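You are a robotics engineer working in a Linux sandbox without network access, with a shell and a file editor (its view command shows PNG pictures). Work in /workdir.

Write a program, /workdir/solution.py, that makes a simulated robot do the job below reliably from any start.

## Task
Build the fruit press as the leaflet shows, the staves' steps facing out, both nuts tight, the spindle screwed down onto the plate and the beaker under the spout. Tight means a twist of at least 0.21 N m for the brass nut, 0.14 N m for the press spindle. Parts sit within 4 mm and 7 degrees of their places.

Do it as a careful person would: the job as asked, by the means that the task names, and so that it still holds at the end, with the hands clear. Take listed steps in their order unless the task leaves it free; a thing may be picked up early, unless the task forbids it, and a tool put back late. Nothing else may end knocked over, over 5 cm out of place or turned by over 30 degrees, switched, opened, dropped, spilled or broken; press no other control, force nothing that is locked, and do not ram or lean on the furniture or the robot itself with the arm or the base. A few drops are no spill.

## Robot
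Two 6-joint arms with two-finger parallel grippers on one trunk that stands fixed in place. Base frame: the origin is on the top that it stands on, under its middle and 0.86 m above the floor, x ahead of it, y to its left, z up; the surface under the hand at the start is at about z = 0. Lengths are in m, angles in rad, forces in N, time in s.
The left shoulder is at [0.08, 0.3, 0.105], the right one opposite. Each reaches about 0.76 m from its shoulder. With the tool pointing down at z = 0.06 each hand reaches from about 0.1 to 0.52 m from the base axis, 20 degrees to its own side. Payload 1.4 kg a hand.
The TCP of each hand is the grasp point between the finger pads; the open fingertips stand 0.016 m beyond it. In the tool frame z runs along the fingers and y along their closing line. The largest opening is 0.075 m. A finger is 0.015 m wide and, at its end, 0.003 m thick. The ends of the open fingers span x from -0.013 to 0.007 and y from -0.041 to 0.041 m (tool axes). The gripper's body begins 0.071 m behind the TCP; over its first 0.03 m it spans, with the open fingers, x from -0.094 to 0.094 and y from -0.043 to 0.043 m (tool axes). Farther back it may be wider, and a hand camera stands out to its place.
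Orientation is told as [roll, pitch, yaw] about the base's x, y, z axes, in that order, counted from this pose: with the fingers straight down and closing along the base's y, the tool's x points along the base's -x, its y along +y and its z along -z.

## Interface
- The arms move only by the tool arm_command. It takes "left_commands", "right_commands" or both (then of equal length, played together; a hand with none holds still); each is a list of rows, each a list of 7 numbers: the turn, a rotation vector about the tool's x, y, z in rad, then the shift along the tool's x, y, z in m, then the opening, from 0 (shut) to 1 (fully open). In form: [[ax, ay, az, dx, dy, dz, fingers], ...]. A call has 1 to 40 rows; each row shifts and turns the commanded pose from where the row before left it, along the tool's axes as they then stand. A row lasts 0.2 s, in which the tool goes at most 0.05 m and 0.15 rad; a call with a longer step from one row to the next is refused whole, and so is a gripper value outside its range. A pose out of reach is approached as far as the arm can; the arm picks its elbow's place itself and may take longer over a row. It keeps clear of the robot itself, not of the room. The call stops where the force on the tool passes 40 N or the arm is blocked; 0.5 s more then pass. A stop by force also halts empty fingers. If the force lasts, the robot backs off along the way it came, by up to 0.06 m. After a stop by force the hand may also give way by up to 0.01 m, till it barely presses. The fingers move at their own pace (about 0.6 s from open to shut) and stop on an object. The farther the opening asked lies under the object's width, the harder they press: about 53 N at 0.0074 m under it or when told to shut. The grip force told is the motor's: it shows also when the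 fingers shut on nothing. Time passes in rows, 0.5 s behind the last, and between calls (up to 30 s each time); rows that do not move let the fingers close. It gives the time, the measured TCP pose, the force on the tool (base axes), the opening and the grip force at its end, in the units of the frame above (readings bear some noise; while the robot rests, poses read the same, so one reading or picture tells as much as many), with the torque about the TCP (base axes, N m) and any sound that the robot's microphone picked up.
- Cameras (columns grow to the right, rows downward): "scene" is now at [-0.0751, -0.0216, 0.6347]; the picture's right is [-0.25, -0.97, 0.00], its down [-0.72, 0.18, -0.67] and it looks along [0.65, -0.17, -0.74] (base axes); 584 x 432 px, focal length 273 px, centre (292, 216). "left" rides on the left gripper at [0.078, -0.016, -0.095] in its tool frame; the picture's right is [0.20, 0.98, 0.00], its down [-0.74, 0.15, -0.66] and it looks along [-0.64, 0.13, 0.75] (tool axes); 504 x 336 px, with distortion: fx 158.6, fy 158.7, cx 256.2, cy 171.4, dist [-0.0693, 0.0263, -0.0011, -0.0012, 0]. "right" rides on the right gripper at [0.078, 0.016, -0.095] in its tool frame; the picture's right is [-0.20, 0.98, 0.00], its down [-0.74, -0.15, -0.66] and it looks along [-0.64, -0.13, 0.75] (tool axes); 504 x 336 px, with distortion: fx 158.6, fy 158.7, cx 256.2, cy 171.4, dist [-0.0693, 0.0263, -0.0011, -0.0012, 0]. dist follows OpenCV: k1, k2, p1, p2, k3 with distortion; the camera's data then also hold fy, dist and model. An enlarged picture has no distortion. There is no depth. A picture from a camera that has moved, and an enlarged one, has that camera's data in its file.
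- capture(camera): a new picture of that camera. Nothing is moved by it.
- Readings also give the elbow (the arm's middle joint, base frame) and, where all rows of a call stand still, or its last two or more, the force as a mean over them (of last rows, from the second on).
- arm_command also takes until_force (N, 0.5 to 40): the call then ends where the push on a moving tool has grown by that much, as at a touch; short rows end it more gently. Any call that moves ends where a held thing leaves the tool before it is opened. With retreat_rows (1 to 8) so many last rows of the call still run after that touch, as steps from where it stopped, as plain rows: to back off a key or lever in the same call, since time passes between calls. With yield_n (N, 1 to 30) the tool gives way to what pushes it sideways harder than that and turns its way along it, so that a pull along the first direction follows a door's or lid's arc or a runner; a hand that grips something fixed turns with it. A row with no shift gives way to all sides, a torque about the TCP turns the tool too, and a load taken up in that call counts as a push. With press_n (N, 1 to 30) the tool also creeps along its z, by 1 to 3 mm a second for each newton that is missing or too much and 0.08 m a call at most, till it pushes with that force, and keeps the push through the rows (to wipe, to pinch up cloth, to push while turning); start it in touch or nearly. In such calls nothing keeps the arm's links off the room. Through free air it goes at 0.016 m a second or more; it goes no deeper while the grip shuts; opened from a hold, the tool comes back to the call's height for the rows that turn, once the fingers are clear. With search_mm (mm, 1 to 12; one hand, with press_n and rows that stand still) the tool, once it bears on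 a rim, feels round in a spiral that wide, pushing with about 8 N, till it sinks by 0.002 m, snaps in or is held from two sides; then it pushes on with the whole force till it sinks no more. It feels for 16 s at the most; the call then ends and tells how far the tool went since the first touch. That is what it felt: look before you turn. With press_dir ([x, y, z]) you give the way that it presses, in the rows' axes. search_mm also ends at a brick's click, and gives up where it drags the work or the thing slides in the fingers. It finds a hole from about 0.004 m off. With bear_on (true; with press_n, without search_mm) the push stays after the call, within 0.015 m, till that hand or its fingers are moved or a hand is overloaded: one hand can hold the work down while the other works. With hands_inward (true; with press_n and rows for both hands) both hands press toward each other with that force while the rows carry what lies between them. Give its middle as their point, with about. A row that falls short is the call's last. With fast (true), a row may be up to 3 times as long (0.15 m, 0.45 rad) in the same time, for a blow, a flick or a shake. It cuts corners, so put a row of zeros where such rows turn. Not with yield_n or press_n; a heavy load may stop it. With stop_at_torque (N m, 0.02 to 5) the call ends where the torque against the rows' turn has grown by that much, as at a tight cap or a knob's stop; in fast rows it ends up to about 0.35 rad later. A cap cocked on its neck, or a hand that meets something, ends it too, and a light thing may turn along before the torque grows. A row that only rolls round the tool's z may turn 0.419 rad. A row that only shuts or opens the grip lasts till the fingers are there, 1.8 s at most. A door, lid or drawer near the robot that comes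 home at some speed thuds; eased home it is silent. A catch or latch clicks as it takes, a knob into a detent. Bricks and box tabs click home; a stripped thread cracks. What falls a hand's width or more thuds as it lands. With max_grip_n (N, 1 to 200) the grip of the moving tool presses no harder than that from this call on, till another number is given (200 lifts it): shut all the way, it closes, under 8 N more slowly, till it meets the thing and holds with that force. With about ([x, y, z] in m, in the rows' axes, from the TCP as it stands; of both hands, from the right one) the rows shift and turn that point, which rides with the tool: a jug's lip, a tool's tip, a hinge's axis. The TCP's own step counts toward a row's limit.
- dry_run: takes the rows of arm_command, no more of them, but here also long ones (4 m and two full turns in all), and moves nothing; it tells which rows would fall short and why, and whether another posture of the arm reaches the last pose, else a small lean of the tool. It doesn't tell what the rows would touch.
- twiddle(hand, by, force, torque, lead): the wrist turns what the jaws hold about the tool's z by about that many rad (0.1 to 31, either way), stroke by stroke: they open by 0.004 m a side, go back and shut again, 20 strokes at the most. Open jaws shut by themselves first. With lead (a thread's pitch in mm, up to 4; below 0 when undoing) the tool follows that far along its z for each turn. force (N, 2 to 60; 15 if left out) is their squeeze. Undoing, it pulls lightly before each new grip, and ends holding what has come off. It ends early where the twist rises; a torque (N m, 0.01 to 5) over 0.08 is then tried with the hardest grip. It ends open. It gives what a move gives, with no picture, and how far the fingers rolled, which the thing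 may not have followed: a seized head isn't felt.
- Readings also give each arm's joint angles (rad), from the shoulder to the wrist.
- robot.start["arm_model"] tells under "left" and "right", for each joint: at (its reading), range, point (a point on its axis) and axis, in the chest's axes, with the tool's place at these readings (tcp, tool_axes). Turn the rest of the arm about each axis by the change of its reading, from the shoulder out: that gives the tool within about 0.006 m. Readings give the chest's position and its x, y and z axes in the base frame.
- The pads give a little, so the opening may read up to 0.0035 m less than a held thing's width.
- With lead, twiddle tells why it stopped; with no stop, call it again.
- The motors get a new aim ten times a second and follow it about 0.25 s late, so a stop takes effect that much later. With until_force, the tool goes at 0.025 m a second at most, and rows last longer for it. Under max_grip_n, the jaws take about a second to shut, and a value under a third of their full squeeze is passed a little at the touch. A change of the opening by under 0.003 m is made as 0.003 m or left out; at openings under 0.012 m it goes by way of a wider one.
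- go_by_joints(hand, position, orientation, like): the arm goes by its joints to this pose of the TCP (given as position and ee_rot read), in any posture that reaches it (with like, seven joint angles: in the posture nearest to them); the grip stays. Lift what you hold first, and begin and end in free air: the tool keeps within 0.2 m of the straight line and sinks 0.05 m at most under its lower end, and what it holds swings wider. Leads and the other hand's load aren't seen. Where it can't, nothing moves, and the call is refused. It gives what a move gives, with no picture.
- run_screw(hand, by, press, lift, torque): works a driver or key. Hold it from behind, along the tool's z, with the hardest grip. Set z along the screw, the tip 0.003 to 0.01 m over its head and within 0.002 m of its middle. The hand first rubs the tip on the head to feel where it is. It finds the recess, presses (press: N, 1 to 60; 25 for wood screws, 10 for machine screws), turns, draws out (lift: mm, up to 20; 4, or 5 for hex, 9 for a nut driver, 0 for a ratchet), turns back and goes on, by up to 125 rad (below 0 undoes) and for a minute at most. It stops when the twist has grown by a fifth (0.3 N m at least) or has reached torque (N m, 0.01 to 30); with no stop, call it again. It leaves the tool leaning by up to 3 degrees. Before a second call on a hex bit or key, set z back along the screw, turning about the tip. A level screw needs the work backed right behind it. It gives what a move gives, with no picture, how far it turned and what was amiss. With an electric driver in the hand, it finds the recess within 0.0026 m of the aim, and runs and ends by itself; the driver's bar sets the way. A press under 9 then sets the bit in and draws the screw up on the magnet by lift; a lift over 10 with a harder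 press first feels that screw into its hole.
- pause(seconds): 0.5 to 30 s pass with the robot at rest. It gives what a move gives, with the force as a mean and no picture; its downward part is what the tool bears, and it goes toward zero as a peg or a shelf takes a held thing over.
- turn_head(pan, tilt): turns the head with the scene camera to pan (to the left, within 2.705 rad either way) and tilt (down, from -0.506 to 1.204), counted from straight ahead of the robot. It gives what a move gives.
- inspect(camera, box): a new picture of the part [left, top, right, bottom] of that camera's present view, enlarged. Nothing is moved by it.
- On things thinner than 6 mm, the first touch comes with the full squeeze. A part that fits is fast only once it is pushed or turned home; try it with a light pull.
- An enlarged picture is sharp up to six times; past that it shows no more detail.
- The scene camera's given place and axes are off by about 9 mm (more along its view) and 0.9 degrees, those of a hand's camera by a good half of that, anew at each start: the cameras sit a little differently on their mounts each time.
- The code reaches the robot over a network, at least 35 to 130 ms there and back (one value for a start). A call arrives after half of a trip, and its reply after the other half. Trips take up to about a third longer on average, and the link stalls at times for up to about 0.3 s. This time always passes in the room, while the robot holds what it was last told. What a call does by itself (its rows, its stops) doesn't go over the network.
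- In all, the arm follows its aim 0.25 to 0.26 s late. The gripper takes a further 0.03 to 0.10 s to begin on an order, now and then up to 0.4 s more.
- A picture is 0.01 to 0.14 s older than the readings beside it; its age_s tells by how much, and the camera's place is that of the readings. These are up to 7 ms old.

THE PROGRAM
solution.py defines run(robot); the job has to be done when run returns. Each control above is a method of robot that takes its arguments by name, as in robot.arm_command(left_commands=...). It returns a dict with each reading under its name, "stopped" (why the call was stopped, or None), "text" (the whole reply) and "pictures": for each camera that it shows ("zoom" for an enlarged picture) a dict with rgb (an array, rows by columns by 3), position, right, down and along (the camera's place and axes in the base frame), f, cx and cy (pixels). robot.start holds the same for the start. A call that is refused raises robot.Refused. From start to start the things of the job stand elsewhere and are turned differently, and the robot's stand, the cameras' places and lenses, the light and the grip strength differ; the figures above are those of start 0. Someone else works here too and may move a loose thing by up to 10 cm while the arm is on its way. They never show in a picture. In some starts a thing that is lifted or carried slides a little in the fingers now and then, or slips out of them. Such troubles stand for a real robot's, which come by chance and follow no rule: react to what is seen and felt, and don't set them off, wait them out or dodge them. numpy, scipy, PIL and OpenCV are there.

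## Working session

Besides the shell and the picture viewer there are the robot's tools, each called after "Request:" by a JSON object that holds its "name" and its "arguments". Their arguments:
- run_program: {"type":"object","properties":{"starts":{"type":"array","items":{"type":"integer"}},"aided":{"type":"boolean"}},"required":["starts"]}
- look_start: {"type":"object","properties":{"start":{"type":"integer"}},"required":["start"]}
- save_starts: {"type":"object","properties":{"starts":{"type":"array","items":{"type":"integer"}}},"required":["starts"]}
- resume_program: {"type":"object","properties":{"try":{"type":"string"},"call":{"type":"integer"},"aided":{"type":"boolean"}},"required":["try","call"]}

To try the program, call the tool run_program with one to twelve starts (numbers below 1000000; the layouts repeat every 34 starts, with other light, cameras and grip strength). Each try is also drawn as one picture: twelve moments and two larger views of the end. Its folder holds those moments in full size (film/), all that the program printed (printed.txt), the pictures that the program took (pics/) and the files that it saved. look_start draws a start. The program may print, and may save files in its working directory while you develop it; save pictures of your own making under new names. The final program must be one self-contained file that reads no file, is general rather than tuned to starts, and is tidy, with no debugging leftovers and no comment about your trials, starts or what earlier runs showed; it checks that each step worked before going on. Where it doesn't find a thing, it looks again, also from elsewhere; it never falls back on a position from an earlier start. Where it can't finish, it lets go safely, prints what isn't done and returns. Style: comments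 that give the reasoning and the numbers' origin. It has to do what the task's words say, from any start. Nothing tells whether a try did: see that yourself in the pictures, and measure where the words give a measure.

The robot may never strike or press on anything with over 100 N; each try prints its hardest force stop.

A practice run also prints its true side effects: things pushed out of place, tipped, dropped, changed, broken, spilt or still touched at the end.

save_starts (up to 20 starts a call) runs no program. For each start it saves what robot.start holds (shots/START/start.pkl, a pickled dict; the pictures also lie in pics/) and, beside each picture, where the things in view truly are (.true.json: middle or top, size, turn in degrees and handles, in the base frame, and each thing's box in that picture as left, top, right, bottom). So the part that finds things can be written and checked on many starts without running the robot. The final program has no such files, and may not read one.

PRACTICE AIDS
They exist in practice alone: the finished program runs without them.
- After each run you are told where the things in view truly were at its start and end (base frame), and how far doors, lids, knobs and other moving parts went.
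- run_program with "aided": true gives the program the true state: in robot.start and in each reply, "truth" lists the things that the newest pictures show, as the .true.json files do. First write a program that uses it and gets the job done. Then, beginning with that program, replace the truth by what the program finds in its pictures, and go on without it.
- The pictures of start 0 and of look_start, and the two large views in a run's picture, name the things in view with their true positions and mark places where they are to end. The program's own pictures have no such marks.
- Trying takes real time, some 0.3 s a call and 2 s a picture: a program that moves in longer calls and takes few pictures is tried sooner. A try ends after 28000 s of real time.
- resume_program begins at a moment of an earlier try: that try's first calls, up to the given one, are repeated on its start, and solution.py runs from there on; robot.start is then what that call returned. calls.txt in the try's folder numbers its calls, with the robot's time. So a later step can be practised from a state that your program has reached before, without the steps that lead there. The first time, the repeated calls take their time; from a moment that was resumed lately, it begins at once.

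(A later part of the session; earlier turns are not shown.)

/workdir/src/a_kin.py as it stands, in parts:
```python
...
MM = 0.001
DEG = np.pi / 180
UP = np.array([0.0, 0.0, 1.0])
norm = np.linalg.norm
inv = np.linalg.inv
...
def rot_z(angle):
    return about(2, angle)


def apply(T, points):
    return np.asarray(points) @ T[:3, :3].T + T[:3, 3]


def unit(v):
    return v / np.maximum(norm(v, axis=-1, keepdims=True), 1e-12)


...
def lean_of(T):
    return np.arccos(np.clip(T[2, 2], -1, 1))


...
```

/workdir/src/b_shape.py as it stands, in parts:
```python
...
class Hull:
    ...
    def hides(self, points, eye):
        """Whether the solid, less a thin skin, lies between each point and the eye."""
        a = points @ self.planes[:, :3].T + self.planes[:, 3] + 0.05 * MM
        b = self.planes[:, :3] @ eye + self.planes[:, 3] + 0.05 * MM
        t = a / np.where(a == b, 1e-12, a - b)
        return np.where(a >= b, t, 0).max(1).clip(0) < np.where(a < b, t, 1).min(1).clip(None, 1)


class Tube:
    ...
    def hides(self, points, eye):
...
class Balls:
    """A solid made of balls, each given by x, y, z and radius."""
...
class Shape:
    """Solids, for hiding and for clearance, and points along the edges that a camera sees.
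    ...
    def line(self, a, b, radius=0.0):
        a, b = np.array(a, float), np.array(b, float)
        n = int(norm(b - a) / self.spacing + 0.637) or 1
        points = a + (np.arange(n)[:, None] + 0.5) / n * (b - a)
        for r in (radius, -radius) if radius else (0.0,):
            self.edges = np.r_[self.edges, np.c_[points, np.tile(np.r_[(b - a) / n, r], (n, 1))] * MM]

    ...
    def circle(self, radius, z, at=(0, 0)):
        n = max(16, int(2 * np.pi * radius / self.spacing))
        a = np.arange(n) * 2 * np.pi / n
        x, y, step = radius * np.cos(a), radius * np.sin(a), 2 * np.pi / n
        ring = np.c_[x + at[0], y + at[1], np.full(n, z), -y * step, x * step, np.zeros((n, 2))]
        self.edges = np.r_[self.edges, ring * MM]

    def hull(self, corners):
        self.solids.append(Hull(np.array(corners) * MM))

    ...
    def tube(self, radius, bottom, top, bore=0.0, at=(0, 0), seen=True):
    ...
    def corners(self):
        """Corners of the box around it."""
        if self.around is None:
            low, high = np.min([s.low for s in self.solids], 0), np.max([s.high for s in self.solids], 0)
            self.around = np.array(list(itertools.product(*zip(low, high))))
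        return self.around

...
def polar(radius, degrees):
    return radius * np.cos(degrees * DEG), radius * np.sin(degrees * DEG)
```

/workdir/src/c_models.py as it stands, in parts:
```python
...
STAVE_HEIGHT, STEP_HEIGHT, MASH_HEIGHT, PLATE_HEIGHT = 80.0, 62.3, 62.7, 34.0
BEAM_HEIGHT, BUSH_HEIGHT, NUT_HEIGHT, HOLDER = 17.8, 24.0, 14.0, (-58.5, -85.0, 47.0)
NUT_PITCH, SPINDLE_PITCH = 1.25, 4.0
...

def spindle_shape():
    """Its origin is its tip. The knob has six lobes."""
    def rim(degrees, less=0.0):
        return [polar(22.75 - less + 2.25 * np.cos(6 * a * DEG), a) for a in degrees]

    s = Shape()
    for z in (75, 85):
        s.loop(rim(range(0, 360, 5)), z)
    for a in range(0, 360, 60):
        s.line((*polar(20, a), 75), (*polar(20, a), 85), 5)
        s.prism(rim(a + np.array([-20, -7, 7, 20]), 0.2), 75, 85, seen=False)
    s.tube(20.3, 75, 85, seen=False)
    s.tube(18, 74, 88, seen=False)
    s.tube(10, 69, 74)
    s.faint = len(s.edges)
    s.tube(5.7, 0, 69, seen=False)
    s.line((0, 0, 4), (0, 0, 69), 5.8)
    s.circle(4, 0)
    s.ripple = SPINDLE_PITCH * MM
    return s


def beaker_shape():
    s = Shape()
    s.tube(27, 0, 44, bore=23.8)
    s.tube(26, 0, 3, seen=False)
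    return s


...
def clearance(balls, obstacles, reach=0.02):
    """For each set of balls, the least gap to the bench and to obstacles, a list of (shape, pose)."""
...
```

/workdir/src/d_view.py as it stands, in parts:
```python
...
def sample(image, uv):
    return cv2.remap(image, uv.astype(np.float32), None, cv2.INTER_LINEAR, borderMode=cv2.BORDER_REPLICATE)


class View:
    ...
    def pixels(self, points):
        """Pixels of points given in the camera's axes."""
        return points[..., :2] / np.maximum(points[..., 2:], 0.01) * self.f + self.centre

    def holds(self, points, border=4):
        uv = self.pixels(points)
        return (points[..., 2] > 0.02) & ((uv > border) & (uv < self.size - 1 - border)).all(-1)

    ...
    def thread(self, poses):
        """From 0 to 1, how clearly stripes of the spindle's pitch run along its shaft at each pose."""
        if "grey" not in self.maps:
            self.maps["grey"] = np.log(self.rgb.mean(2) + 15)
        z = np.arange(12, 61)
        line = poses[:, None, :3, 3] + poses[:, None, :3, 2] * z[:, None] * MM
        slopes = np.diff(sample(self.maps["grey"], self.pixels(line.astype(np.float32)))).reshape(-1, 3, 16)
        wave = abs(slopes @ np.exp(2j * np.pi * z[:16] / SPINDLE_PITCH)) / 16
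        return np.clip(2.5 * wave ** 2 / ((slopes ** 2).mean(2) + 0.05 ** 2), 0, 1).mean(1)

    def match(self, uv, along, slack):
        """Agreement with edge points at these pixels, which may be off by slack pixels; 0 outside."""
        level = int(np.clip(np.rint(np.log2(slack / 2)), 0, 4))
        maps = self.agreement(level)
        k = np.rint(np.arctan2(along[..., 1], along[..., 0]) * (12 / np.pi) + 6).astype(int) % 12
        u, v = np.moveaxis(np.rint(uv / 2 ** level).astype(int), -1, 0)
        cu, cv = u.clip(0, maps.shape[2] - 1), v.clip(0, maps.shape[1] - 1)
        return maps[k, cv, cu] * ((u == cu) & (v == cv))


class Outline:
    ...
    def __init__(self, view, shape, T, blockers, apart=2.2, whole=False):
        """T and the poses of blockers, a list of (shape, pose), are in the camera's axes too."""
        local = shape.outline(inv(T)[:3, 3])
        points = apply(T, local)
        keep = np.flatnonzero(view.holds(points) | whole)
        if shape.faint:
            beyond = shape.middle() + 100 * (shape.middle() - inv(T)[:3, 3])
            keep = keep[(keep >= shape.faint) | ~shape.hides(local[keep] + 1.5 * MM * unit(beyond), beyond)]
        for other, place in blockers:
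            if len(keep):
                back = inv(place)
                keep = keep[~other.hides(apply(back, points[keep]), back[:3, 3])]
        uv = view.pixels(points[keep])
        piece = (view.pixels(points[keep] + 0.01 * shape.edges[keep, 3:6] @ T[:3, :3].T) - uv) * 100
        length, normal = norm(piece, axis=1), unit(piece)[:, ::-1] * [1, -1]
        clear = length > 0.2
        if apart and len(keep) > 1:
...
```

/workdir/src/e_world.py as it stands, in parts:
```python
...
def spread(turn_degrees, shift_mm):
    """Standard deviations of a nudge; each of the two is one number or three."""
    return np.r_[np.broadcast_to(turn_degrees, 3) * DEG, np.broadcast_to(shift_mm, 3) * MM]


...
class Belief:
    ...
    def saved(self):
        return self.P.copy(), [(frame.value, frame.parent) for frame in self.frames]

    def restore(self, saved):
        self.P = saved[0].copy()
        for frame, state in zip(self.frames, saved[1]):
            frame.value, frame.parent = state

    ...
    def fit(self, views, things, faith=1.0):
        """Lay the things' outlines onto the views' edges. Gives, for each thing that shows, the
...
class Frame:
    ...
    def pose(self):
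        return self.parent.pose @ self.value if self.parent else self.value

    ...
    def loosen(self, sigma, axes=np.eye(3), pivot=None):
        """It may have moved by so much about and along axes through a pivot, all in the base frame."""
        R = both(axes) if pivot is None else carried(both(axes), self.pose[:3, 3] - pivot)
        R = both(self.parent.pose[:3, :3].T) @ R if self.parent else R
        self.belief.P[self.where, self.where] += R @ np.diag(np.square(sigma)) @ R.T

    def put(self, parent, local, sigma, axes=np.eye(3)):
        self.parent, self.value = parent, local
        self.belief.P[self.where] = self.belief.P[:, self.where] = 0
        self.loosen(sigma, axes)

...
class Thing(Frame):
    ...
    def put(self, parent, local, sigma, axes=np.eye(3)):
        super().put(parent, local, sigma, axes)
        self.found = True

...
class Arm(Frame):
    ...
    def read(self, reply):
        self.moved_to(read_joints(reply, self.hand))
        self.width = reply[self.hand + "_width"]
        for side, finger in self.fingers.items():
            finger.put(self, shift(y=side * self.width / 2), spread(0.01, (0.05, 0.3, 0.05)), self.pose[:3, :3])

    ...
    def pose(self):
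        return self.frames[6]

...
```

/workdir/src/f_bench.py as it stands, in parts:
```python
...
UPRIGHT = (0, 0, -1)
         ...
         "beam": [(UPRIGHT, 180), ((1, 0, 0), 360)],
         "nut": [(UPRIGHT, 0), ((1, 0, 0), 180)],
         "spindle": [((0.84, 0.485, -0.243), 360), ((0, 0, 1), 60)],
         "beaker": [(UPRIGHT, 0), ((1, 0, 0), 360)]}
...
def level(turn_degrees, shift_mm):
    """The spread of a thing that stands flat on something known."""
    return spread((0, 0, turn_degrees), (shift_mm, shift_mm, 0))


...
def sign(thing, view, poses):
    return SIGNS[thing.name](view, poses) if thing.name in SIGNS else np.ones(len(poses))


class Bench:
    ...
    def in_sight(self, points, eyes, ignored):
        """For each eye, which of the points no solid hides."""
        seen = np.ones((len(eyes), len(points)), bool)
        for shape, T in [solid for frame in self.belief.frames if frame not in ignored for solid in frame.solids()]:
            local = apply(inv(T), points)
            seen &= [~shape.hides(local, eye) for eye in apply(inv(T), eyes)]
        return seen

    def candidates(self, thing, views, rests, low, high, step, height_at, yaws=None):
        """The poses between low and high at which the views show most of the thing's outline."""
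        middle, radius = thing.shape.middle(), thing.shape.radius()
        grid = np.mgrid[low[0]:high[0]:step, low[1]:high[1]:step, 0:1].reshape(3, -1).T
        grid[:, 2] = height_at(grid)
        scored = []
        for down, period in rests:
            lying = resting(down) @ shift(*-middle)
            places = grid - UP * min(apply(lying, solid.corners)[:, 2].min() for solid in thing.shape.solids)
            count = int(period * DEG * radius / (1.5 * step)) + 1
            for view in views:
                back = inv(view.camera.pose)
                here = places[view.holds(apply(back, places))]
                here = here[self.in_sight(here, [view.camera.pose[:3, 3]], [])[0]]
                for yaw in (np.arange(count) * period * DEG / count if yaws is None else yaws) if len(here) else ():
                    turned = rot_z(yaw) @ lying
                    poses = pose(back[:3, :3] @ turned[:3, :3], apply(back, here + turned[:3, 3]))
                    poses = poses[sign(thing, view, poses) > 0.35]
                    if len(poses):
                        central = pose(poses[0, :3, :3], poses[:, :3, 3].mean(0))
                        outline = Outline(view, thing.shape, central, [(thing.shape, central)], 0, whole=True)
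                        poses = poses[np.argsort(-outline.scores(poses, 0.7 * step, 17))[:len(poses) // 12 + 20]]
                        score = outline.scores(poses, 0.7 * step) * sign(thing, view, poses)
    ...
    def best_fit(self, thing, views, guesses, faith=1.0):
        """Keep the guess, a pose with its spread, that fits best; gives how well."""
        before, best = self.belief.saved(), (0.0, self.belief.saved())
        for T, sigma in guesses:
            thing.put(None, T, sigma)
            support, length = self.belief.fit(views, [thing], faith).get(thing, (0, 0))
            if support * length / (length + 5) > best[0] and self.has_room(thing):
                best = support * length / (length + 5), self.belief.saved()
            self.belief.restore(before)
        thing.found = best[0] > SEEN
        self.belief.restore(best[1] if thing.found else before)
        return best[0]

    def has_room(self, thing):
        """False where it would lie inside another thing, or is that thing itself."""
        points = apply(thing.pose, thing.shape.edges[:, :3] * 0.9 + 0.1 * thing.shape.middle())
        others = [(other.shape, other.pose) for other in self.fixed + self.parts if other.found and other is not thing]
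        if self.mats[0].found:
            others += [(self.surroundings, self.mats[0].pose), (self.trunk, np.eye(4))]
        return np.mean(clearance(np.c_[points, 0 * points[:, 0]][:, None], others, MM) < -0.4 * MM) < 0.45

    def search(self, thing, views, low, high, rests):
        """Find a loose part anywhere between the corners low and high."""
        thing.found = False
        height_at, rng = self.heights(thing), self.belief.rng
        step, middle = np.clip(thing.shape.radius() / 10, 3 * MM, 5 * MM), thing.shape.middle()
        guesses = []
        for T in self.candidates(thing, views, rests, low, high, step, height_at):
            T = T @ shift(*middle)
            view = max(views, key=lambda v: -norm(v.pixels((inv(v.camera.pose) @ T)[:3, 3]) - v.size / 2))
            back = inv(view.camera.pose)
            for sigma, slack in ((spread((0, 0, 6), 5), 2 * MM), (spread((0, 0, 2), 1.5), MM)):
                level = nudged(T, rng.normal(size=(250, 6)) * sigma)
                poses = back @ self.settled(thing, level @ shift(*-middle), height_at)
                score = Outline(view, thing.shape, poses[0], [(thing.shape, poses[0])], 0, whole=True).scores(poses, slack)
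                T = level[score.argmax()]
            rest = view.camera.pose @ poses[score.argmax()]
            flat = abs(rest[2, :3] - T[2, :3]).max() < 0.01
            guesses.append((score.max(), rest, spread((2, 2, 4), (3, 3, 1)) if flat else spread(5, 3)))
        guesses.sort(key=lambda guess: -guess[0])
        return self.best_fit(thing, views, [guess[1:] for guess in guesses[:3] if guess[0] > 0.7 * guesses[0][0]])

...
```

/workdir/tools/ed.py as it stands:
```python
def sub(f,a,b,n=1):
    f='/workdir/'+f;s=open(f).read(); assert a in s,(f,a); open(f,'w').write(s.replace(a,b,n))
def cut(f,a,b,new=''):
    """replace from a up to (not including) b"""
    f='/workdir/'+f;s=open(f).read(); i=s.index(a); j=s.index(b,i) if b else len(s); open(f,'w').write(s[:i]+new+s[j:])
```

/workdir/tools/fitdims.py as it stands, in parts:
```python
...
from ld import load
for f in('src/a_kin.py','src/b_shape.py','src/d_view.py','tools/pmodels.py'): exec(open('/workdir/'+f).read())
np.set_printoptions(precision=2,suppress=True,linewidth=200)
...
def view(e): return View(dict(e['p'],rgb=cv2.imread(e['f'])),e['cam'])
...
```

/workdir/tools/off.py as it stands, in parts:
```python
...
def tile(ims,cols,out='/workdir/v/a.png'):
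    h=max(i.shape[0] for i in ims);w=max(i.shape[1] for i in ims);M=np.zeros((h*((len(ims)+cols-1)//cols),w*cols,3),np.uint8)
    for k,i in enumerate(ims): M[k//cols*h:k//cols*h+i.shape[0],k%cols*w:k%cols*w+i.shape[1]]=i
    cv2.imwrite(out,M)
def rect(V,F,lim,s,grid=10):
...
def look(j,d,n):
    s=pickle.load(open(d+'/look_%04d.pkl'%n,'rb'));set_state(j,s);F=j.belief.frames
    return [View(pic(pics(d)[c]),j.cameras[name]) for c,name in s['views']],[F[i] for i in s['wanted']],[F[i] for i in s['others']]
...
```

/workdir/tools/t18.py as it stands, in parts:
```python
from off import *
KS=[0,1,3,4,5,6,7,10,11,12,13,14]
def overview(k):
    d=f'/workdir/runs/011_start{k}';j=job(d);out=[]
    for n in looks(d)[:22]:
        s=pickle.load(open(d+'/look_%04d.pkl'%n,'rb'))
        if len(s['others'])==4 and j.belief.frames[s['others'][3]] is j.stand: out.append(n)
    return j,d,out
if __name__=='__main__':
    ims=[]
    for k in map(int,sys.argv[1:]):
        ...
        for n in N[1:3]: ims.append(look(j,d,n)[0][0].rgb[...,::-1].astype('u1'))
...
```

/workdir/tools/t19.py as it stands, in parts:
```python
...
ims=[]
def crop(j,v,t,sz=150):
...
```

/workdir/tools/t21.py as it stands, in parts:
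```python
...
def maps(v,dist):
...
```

View /workdir/v/a.png

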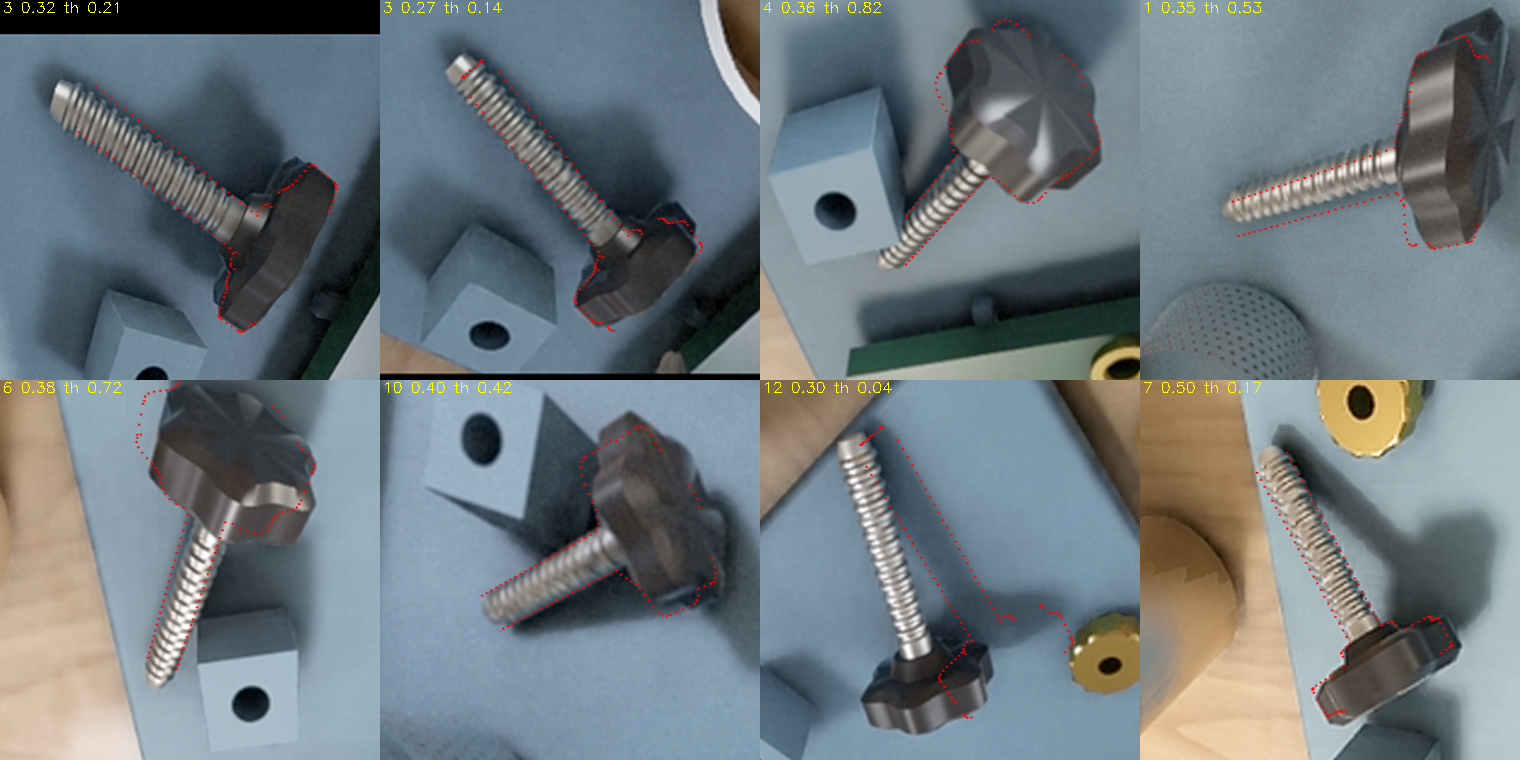

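```bash
cd /workdir/tools && cat > t23.py <<'E'
from t19 import *
def lying(j,tip,knob):
    a=np.r_[tip,16.]*MM;b=np.r_[knob,34.5]*MM;z=unit(b-a);y=unit(np.cross(z,-UP));return j.mats[1].pose@pose(np.c_[np.cross(y,z),y,z],a)
if __name__=='__main__':
  for k,i,a,b in [(3,2,(-104.5,-22),(-25.6,-38.1)),(7,0,(-181,-126.5),(-118.7,-77.1)),(12,1,(-176,-139),(-146,-62)),(1,3,(-54,13),(-127,-20))]:
    j,d,N=overview(k);V=look(j,d,N[i])[0];j.belief.fit(V,[j.beam,j.sieve,j.plate,j.stand]);T=lying(j,a,b)
    x=T[:3,2];y=unit(np.cross(V[0].camera.pose[:3,3]-T[:3,3],x));F=pose(np.c_[x,y,np.cross(x,y)],T[:3,3])
    V[0].rgb=(V[0].rgb/255)**.7*255
    ims.append(rect(V,F,(-10,105,-32,32),6.5,5));print(apply(inv(T),V[0].camera.pose[:3,3])*1e3)
  tile(ims,2)
E
timeout 300 python t23.py
```

```text
[-236.7   11.    10.5]
[-202.   169.    95.3]
[-215.    77.3  -25.8]
[-187.7   55.8  138.5]
```

View /workdir/v/a.png

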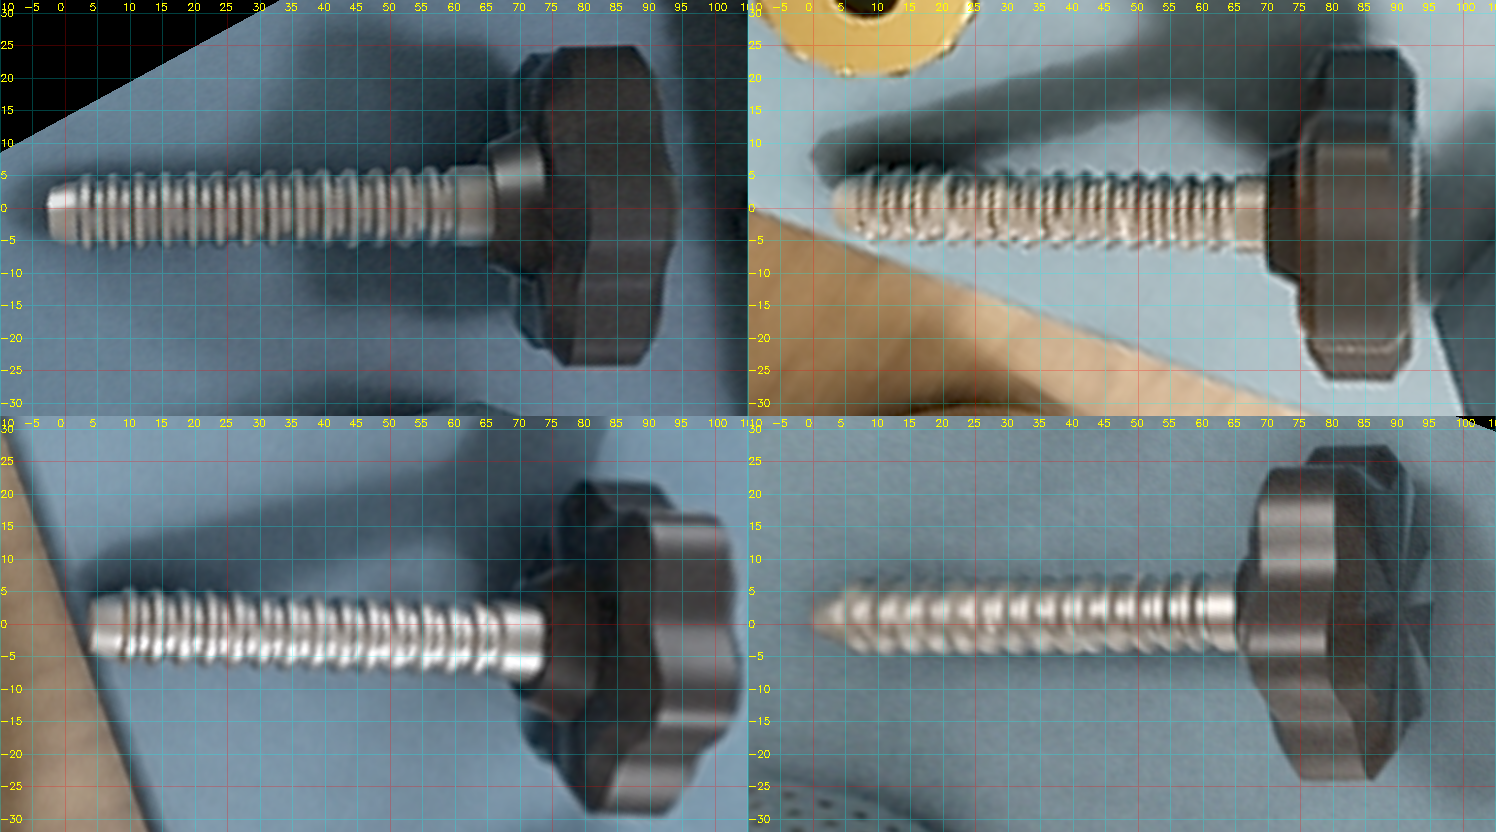

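```bash
cd /workdir && python - <<'E'
exec(open('tools/ed.py').read())
cut('src/c_models.py','def spindle_shape','def beaker_shape','''def spindle_shape(R=24.0, A=2.3, z0=74, z1=76.5, z2=86.5, z3=89.5, c0=3.0, c3=3.5, h=68, h0=9.5, h1=12, r=5.3, t=3.8):
    """Its origin is its tip. The knob has six lobes and bevelled faces."""
    def rims(degrees, less=0.0):
        return [[(*polar(R - bevel - less + A * np.cos(6 * a * DEG), a), z) for a in degrees]
                for z, bevel in ((z0, c0), (z1, 0), (z2, 0), (z3, c3))]

    s = Shape()
    for rim in rims(range(0, 361, 5)):
        for a, b in zip(rim, rim[1:]):
            s.line(a, b)
    for a in range(0, 360, 60):
        s.line((*polar(R + A - 5, a), z1), (*polar(R + A - 5, a), z2), 5)
        s.hull(sum(rims(a + np.array([-22, -9, 0, 9, 22]), 0.4), [(0, 0, z0), (0, 0, z3)]))
    s.hull(sum(rims(range(30, 360, 60), 0.4), []))
    s.hull([(*polar(radius - 0.3, a), z) for a in range(0, 360, 30) for radius, z in ((h0, h), (h1, z0))])
    s.circle(h0, h)
    s.faint = len(s.edges)
    s.tube(r - 0.2, 4, h, seen=False)
    s.tube(t - 0.1, 0, 4, seen=False)
    s.line((0, 0, 4), (0, 0, h), r)
    s.circle(t, 0)
    s.ripple = SPINDLE_PITCH * MM
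    return s


''')
cut('src/d_view.py','            beyond = ','        for other, place','''            beyond = local[keep] + 0.06 * unit(local[keep] - inv(T)[:3, 3])
            keep = keep[(keep >= shape.faint) | ~shape.hides(beyond, inv(T)[:3, 3])]
''')
E
cd tools; cat > t24.py <<'E'
from t23 import *
import inspect as I
C=[]
for k,ii,a,b in [(3,(2,3),(-102,-22),(-25.6,-38.1)),(7,(0,),(-179,-125),(-118.7,-77.1)),(12,(1,),(-174,-135),(-143,-62)),(1,(0,3),(-55,13),(-127,-20)),(4,(2,3),(-15,-82),(-69,-27)),(10,(1,2),(-45.5,-38),(-110.6,-80)),(6,(2,),(-59,-119),(-129,-86))]:
  for i in ii:
    j,d,N=overview(k);V=look(j,d,N[i])[0];j.belief.fit(V,[j.beam,j.sieve,j.plate,j.stand]);T=lying(j,a,b);B=j.belief;s0=B.saved();best=(0,)
    for r in range(0,60,10):
        B.restore(s0);j.spindle.put(None,T@rot_z(r*DEG),spread((1,1,6),1),T[:3,:3]);j.spindle.loosen(level(3,2.5),pivot=apply(T,UP*.05));s=B.fit(V,[j.spindle])[j.spindle][0]
        if s>best[0]: best=s,j.spindle.pose
    C.append([j,V,s0,best[1]])
def total(p,keep=False):
    sh=spindle_shape(**p);o=[]
    for c in C:
        j,V,s0,T=c;j.belief.restore(s0);j.spindle.shape=sh;j.spindle.put(None,T,spread(0,0));j.spindle.loosen(spread(.5,.4),pivot=apply(T,UP*.06));o.append(j.belief.fit(V,[j.spindle])[j.spindle][0])
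        if keep: c[3]=j.spindle.pose
    return np.array(o)
p={k:v.default for k,v in I.signature(spindle_shape).parameters.items()};print(total(p,1)*100)
for st in(.6,.5,.3,.3):
    best=total(p,1).mean()
    for ks in [[k] for k in p]+[['z0','z1','z2','z3','h']]:
        for s in(st,-st):
            q=dict(p,**{k:round(p[k]+s,2) for k in ks});v=total(q).mean()
            if v>best+.001: best,p=v,q;break
print(p,total(p,1)*100)
for j,V,_,T in C: ims.append(crop(j,V[0],j.spindle,250));print(round(np.arctan2(-T[2,1],-T[2,0])/DEG%60),round(lean_of(T)/DEG),end='; ')
tile(ims,6)
E
OMP_NUM_THREADS=1 timeout 550 python t24.py
```

```text
[58.6 61.1 57.9 41.1 60.4 45.8 60.9 57.1 56.5 60.7 58. ]
{'R': 23.7, 'A': 2.3, 'z0': 74.5, 'z1': 75.9, 'z2': 86.2, 'z3': 89.2, 'c0': 3.3, 'c3': 3.5, 'h': 67.7, 'h0': 9.5, 'h1': 12.5, 'r': 5.9, 't': 3.8} [54.7 46.5 63.2 37.9 52.3 61.2 73.6 75.1 66.2 70.4 66.1]
60 76; 0 76; 28 75; 57 77; 59 75; 1 75; 45 76; 46 76; 0 76; 1 75; 0 75; 
```

View /workdir/v/a.png

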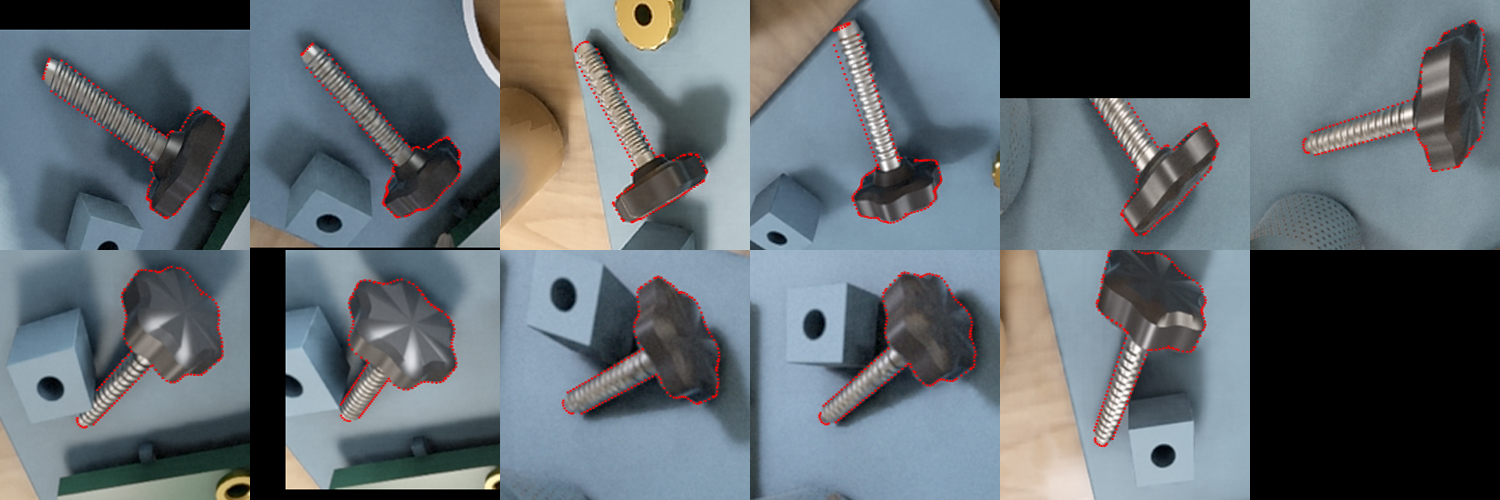

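```bash
cd /workdir && python - <<'E'
exec(open('tools/ed.py').read())
cut('src/c_models.py','def spindle_shape','def beaker_shape','''def spindle_shape():
    """Its origin is its tip. The knob has six lobes and bevelled faces."""
    def rims(degrees, less=0.0):
        return [[(*polar(23.9 - bevel - less + 2.3 * np.cos(6 * a * DEG), a), z) for a in degrees]
                for z, bevel in ((74.3, 3.2), (76.3, 0), (86.4, 0), (89.4, 3.5))]

    s = Shape()
    for rim in rims(range(0, 361, 5)):
        for a, b in zip(rim, rim[1:]):
            s.line(a, b)
    for a in range(0, 360, 60):
        s.line((*polar(21.2, a), 76.3), (*polar(21.2, a), 86.4), 5)
        s.hull(sum(rims(a + np.array([-22, -9, 0, 9, 22]), 0.4), [(0, 0, 74.3), (0, 0, 89.4)]))
    s.hull(sum(rims(range(30, 360, 60), 0.4), []))
    s.hull([(*polar(radius, a), z) for a in range(0, 360, 30) for radius, z in ((9.2, 68), (12, 74.3))])
    s.circle(9.5, 68)
    s.faint, s.ripple = len(s.edges), SPINDLE_PITCH * MM
    s.tube(5.4, 4, 68, seen=False)
    s.tube(3.7, 0, 4, seen=False)
    s.line((0, 0, 4), (0, 0, 68), 5.6)
    s.circle(3.8, 0)
    return s


''')
cut('src/d_view.py','        z = np.arange(12, 61)','    def match(','''        line = poses[:, None, :3, 3] + poses[:, None, :3, 2] * np.arange(8, 62, SPINDLE_PITCH / 6)[:, None] * MM
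        slopes = np.tanh(np.diff(sample(self.maps["grey"], self.pixels(line.astype(np.float32)))) / 0.15)
        return np.clip(2 * (slopes[:, 6:] * slopes[:, :-6]).mean(1) / ((slopes ** 2).mean(1) + 0.1) - 0.2, 0, 1)

''')
sub('src/f_bench.py','[((0.84, 0.485, -0.243), 360), ((0, 0, 1), 60)]','[((*polar(0.968, roll), -0.25), 360) for roll in (0, 15, 30, 45)] + [((0, 0, 1), 60)]')
sub('src/f_bench.py','"nut": [(UPRIGHT, 0), ((1, 0, 0), 180)]','"nut": [(UPRIGHT, 0), ((1, 0, 0), 360)]')
sub('src/f_bench.py','''                here = places[view.holds(apply(back, places))]
                here = here[self.in_sight(here, [view.camera.pose[:3, 3]], [])[0]]
''','''                here = self.open_to(view, thing, places[view.holds(apply(back, places))])
''')
sub('src/f_bench.py','''    def candidates(''','''    def open_to(self, view, thing, places):
        """The places that nothing hides. Where the bush or the mash shows, a nut could not be told."""
        eye = view.camera.pose[:3, 3]
        for part, height, radius in ((self.beam, BUSH_HEIGHT, 22), (self.sieve, MASH_HEIGHT, 48)):
            if thing in self.nuts and part.found:
                decoy = Balls(np.r_[apply(part.pose, UP * height * MM), radius * MM][None])
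                places = places[~decoy.hides(2 * places - eye, eye)]
        return places[self.in_sight(places, [eye], [])[0]]

    def candidates(''')
sub('src/f_bench.py','''            if support * length / (length + 5) > best[0] and self.has_room(thing):
                best = support * length / (length + 5), self.belief.saved()
''','''            signs = max(sign(thing, view, (inv(view.camera.pose) @ thing.pose)[None])[0] for view in views)
            score = support * length / (length + 5) * min(2 * signs, 1)
            if score > best[0] and self.has_room(thing):
                best = score, self.belief.saved()
''')
cut('src/f_bench.py','        return np.mean(clearance(','    def search','''        gaps = clearance(np.c_[points, 0 * points[:, 0]][:, None], others, MM)
        return np.mean(gaps < -0.4 * MM) < 0.4 and np.mean(gaps < -2.5 * MM) < 0.1 and not any(
            other.found and other is not thing and norm(other.corners().mean(0) - points.mean(0)) < 0.013
            for other in self.parts if other.name == thing.name)

''')
E
bash tools/r19
```

```text
0 31s 0.60(-200,-95)0 0.49(-260,-36)1 
   SP 0.51(-84,-109)76 0.52(-85,-107)75
1 36s s0.61(-213,-35)3 s0.53(-263,-28)1 0.57(-213,-34)0 0.46(-262,-29)0 0.51(-212,-39)1 0.45(-261,-34)1 0.45(-212,-35)1 0.48(-209,-40)1 
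   SP s0.62(-93,-7)76 0.46(-93,-7)78 0.63(-93,-8)75 0.57(-93,-7)75
3 32s s0.60(-167,-51)1 s0.65(-234,-70)113 0.64(-166,-51)1 0.53(-251,-70)2 0.54(-166,-51)0 0.46(-251,-70)2 0.53(-166,-51)0 0.37(-166,-48)1 0.42(-166,-46)0 
   SP 0.46(-65,-29)76 0.47(-64,-30)77
4 32s s0.71(-181,-73)3 s0.70(-256,-14)3 0.65(-181,-73)2 0.43(-188,-65)2 0.58(-182,-73)3 0.38(-188,-67)2 
   SP s0.69(-41,-53)76 0.57(-42,-52)75 0.63(-42,-52)75
5 35s s0.63(-264,22)2 s0.62(-270,32)2 0.55(-264,22)0 0.35(-262,30)1 0.61(-220,-82)1 0.53(-264,21)1 0.38(-264,21)1 
   SP 0.59(-14,-73)74 0.54(-14,-74)75
6 31s 0.50(-271,-51)0 0.42(-267,-46)0 0.56(-203,-79)1 0.41(-208,-81)2 
   SP s0.66(-92,-101)76 0.62(-92,-100)76 0.58(-94,-100)75
7 22s 0.57(-194,-82)2 0.53(-251,-53)0 
   SP 0.59(-145,-98)76 0.43(-144,-97)75
10 35s s0.71(-188,-45)3 s0.65(-271,-4)1 0.54(-188,-46)1 0.48(-271,-3)0 0.60(-188,-46)1 0.42(-189,-45)0 0.58(-188,-46)0 
   SP
11 33s s0.49(-238,-29)1 s0.40(-237,-85)0 0.55(-235,-28)34 0.55(-214,-31)123 0.51(-235,-29)33 0.39(-234,-84)30 
   SP
12 29s s0.62(-197,-23)3 s0.44(-205,-20)0 0.63(-197,-23)0 0.56(-243,-70)90 0.53(-242,-69)89 0.53(-197,-23)0 
   SP 0.36(-155,-95)75
13 35s s0.59(-171,-5)2 s0.51(-180,3)1 0.52(-171,-5)0 0.39(-174,3)1 0.50(-258,-31)1 0.48(-170,-7)0 0.51(-171,-5)0 0.47(-165,-1)3 0.37(-172,-4)0 
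   SP 0.51(-27,2)76
14 38s s0.70(-173,-95)3 s0.67(-170,-45)3 0.65(-169,-46)0 0.41(-172,-37)0 0.58(-172,-95)1 0.56(-169,-46)1 0.51(-173,-94)0 0.50(-169,-46)0 
   SP
```

View /workdir/v/a.png

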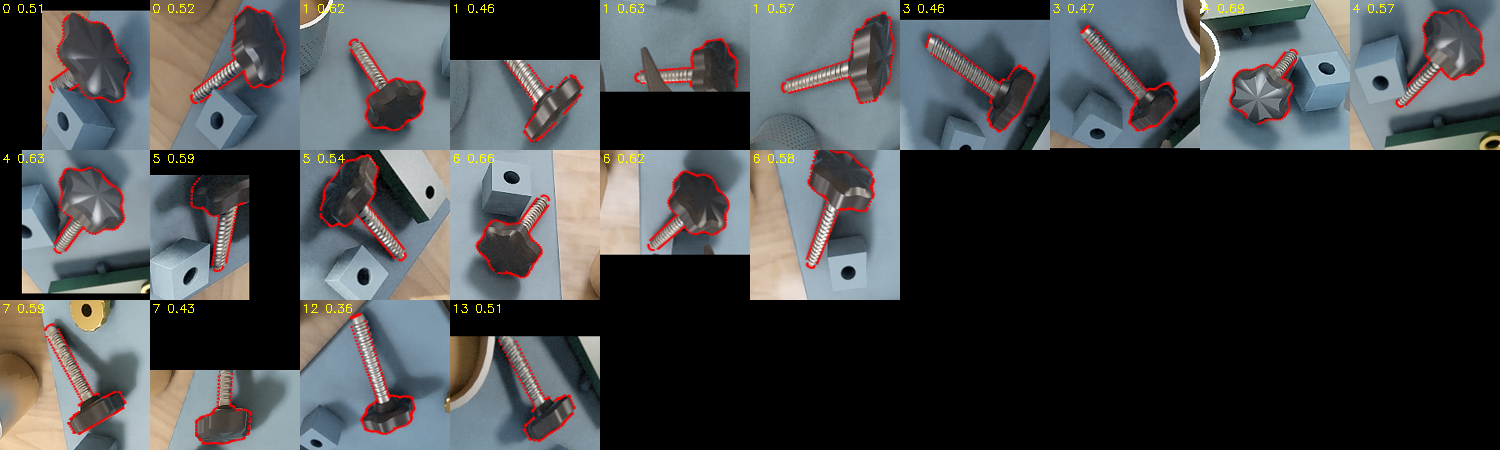

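```bash
cd /workdir/tools && cat > t25.py <<'E'
from t18 import *
for k in (1,3,5,11):
  D=np.loadtxt(f'/workdir/runs/011_start{k}/sends.txt')
  for s in (1,-1):
    d=D[(D[:,1]==s)&(D[:,2]==0)];dq=d[:,9:15]-d[:,3:9];lead=(d[:,15:21]-d[:,9:15])*1e3;big=(abs(dq).max(1)>.3)&(abs(lead).max(1)<60);o=[]
    for i in range(6):
        p,m=lead[big&(dq[:,i]>.1),i],lead[big&(dq[:,i]<-.1),i]
        o.append('%3.0f/%3.0f~%1.0f'%(np.median(p),np.median(m),np.median(abs(np.r_[p-np.median(p),m-np.median(m)]))))
    print(k,'%2d'%s,*o,sep='  ')
E
timeout 300 python t25.py 2>&1 | grep -v Warn; cat ../runs/011_start10/printed.txt | head; ls ../runs/011_start10 | grep -v -E "^(o_|look_)"; grep -c . ../runs/011_start10/calls.txt
```

```text
1   1   12/  1~4    6/ -8~2    6/-10~2    8/ -7~1   10/ -8~2   19/ -7~3
1  -1    4/ -6~3    7/ -3~2    6/-13~2   10/ -8~2    7/ -9~2    9/ -6~3
3   1    6/ -6~2   10/ -2~3    4/-17~3   12/ -2~4    6/ -6~3    5/ -8~3
3  -1    6/ -3~2    9/ -5~3   10/-13~3    9/ -5~2    9/ -8~4    6/ -6~4
5   1    1/ -7~4   11/ -7~3    9/-16~4   13/ -2~2    8/-10~4    9/ -9~2
5  -1    3/ -2~4   11/ -7~3    8/-11~5    9/ -8~2    9/ -9~3    3/ -9~3
11   1    5/ -6~1   10/ -6~2   10/-11~2    5/ -8~1   12/ -7~2    4/ -6~2
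11  -1    5/ -6~2    7/ -9~1   12/ -8~2    1/-16~2    8/-11~1   10/ -3~2
sie 61s P...; pla 116s P...P.....; bea 65s P.....; CRASH bda self, *a, **k: f(old, self, *a, **k))
                                                                       ~^^^^^^^^^^^^^^^^^^^^
  File "solution.py", line 2117, in <lambda>
    wrap(cls, name)(lambda old, self, *a, **k: (_N.append(letter), old(self, *a, **k))[1])
                                                                   ~~~^^^^^^^^^^^^^^^
  File "solution.py", line 1634, in find
    raise KeyError("the %s is not to be found" % thing.name)
KeyError: 'the stand is not to be found'

calls.txt
film
film.png
log.txt
pics
printed.txt
sends.txt
solution.py
start.pkl
state_108.pkl
state_197.pkl
state_256.pkl
state_64.pkl
269
```

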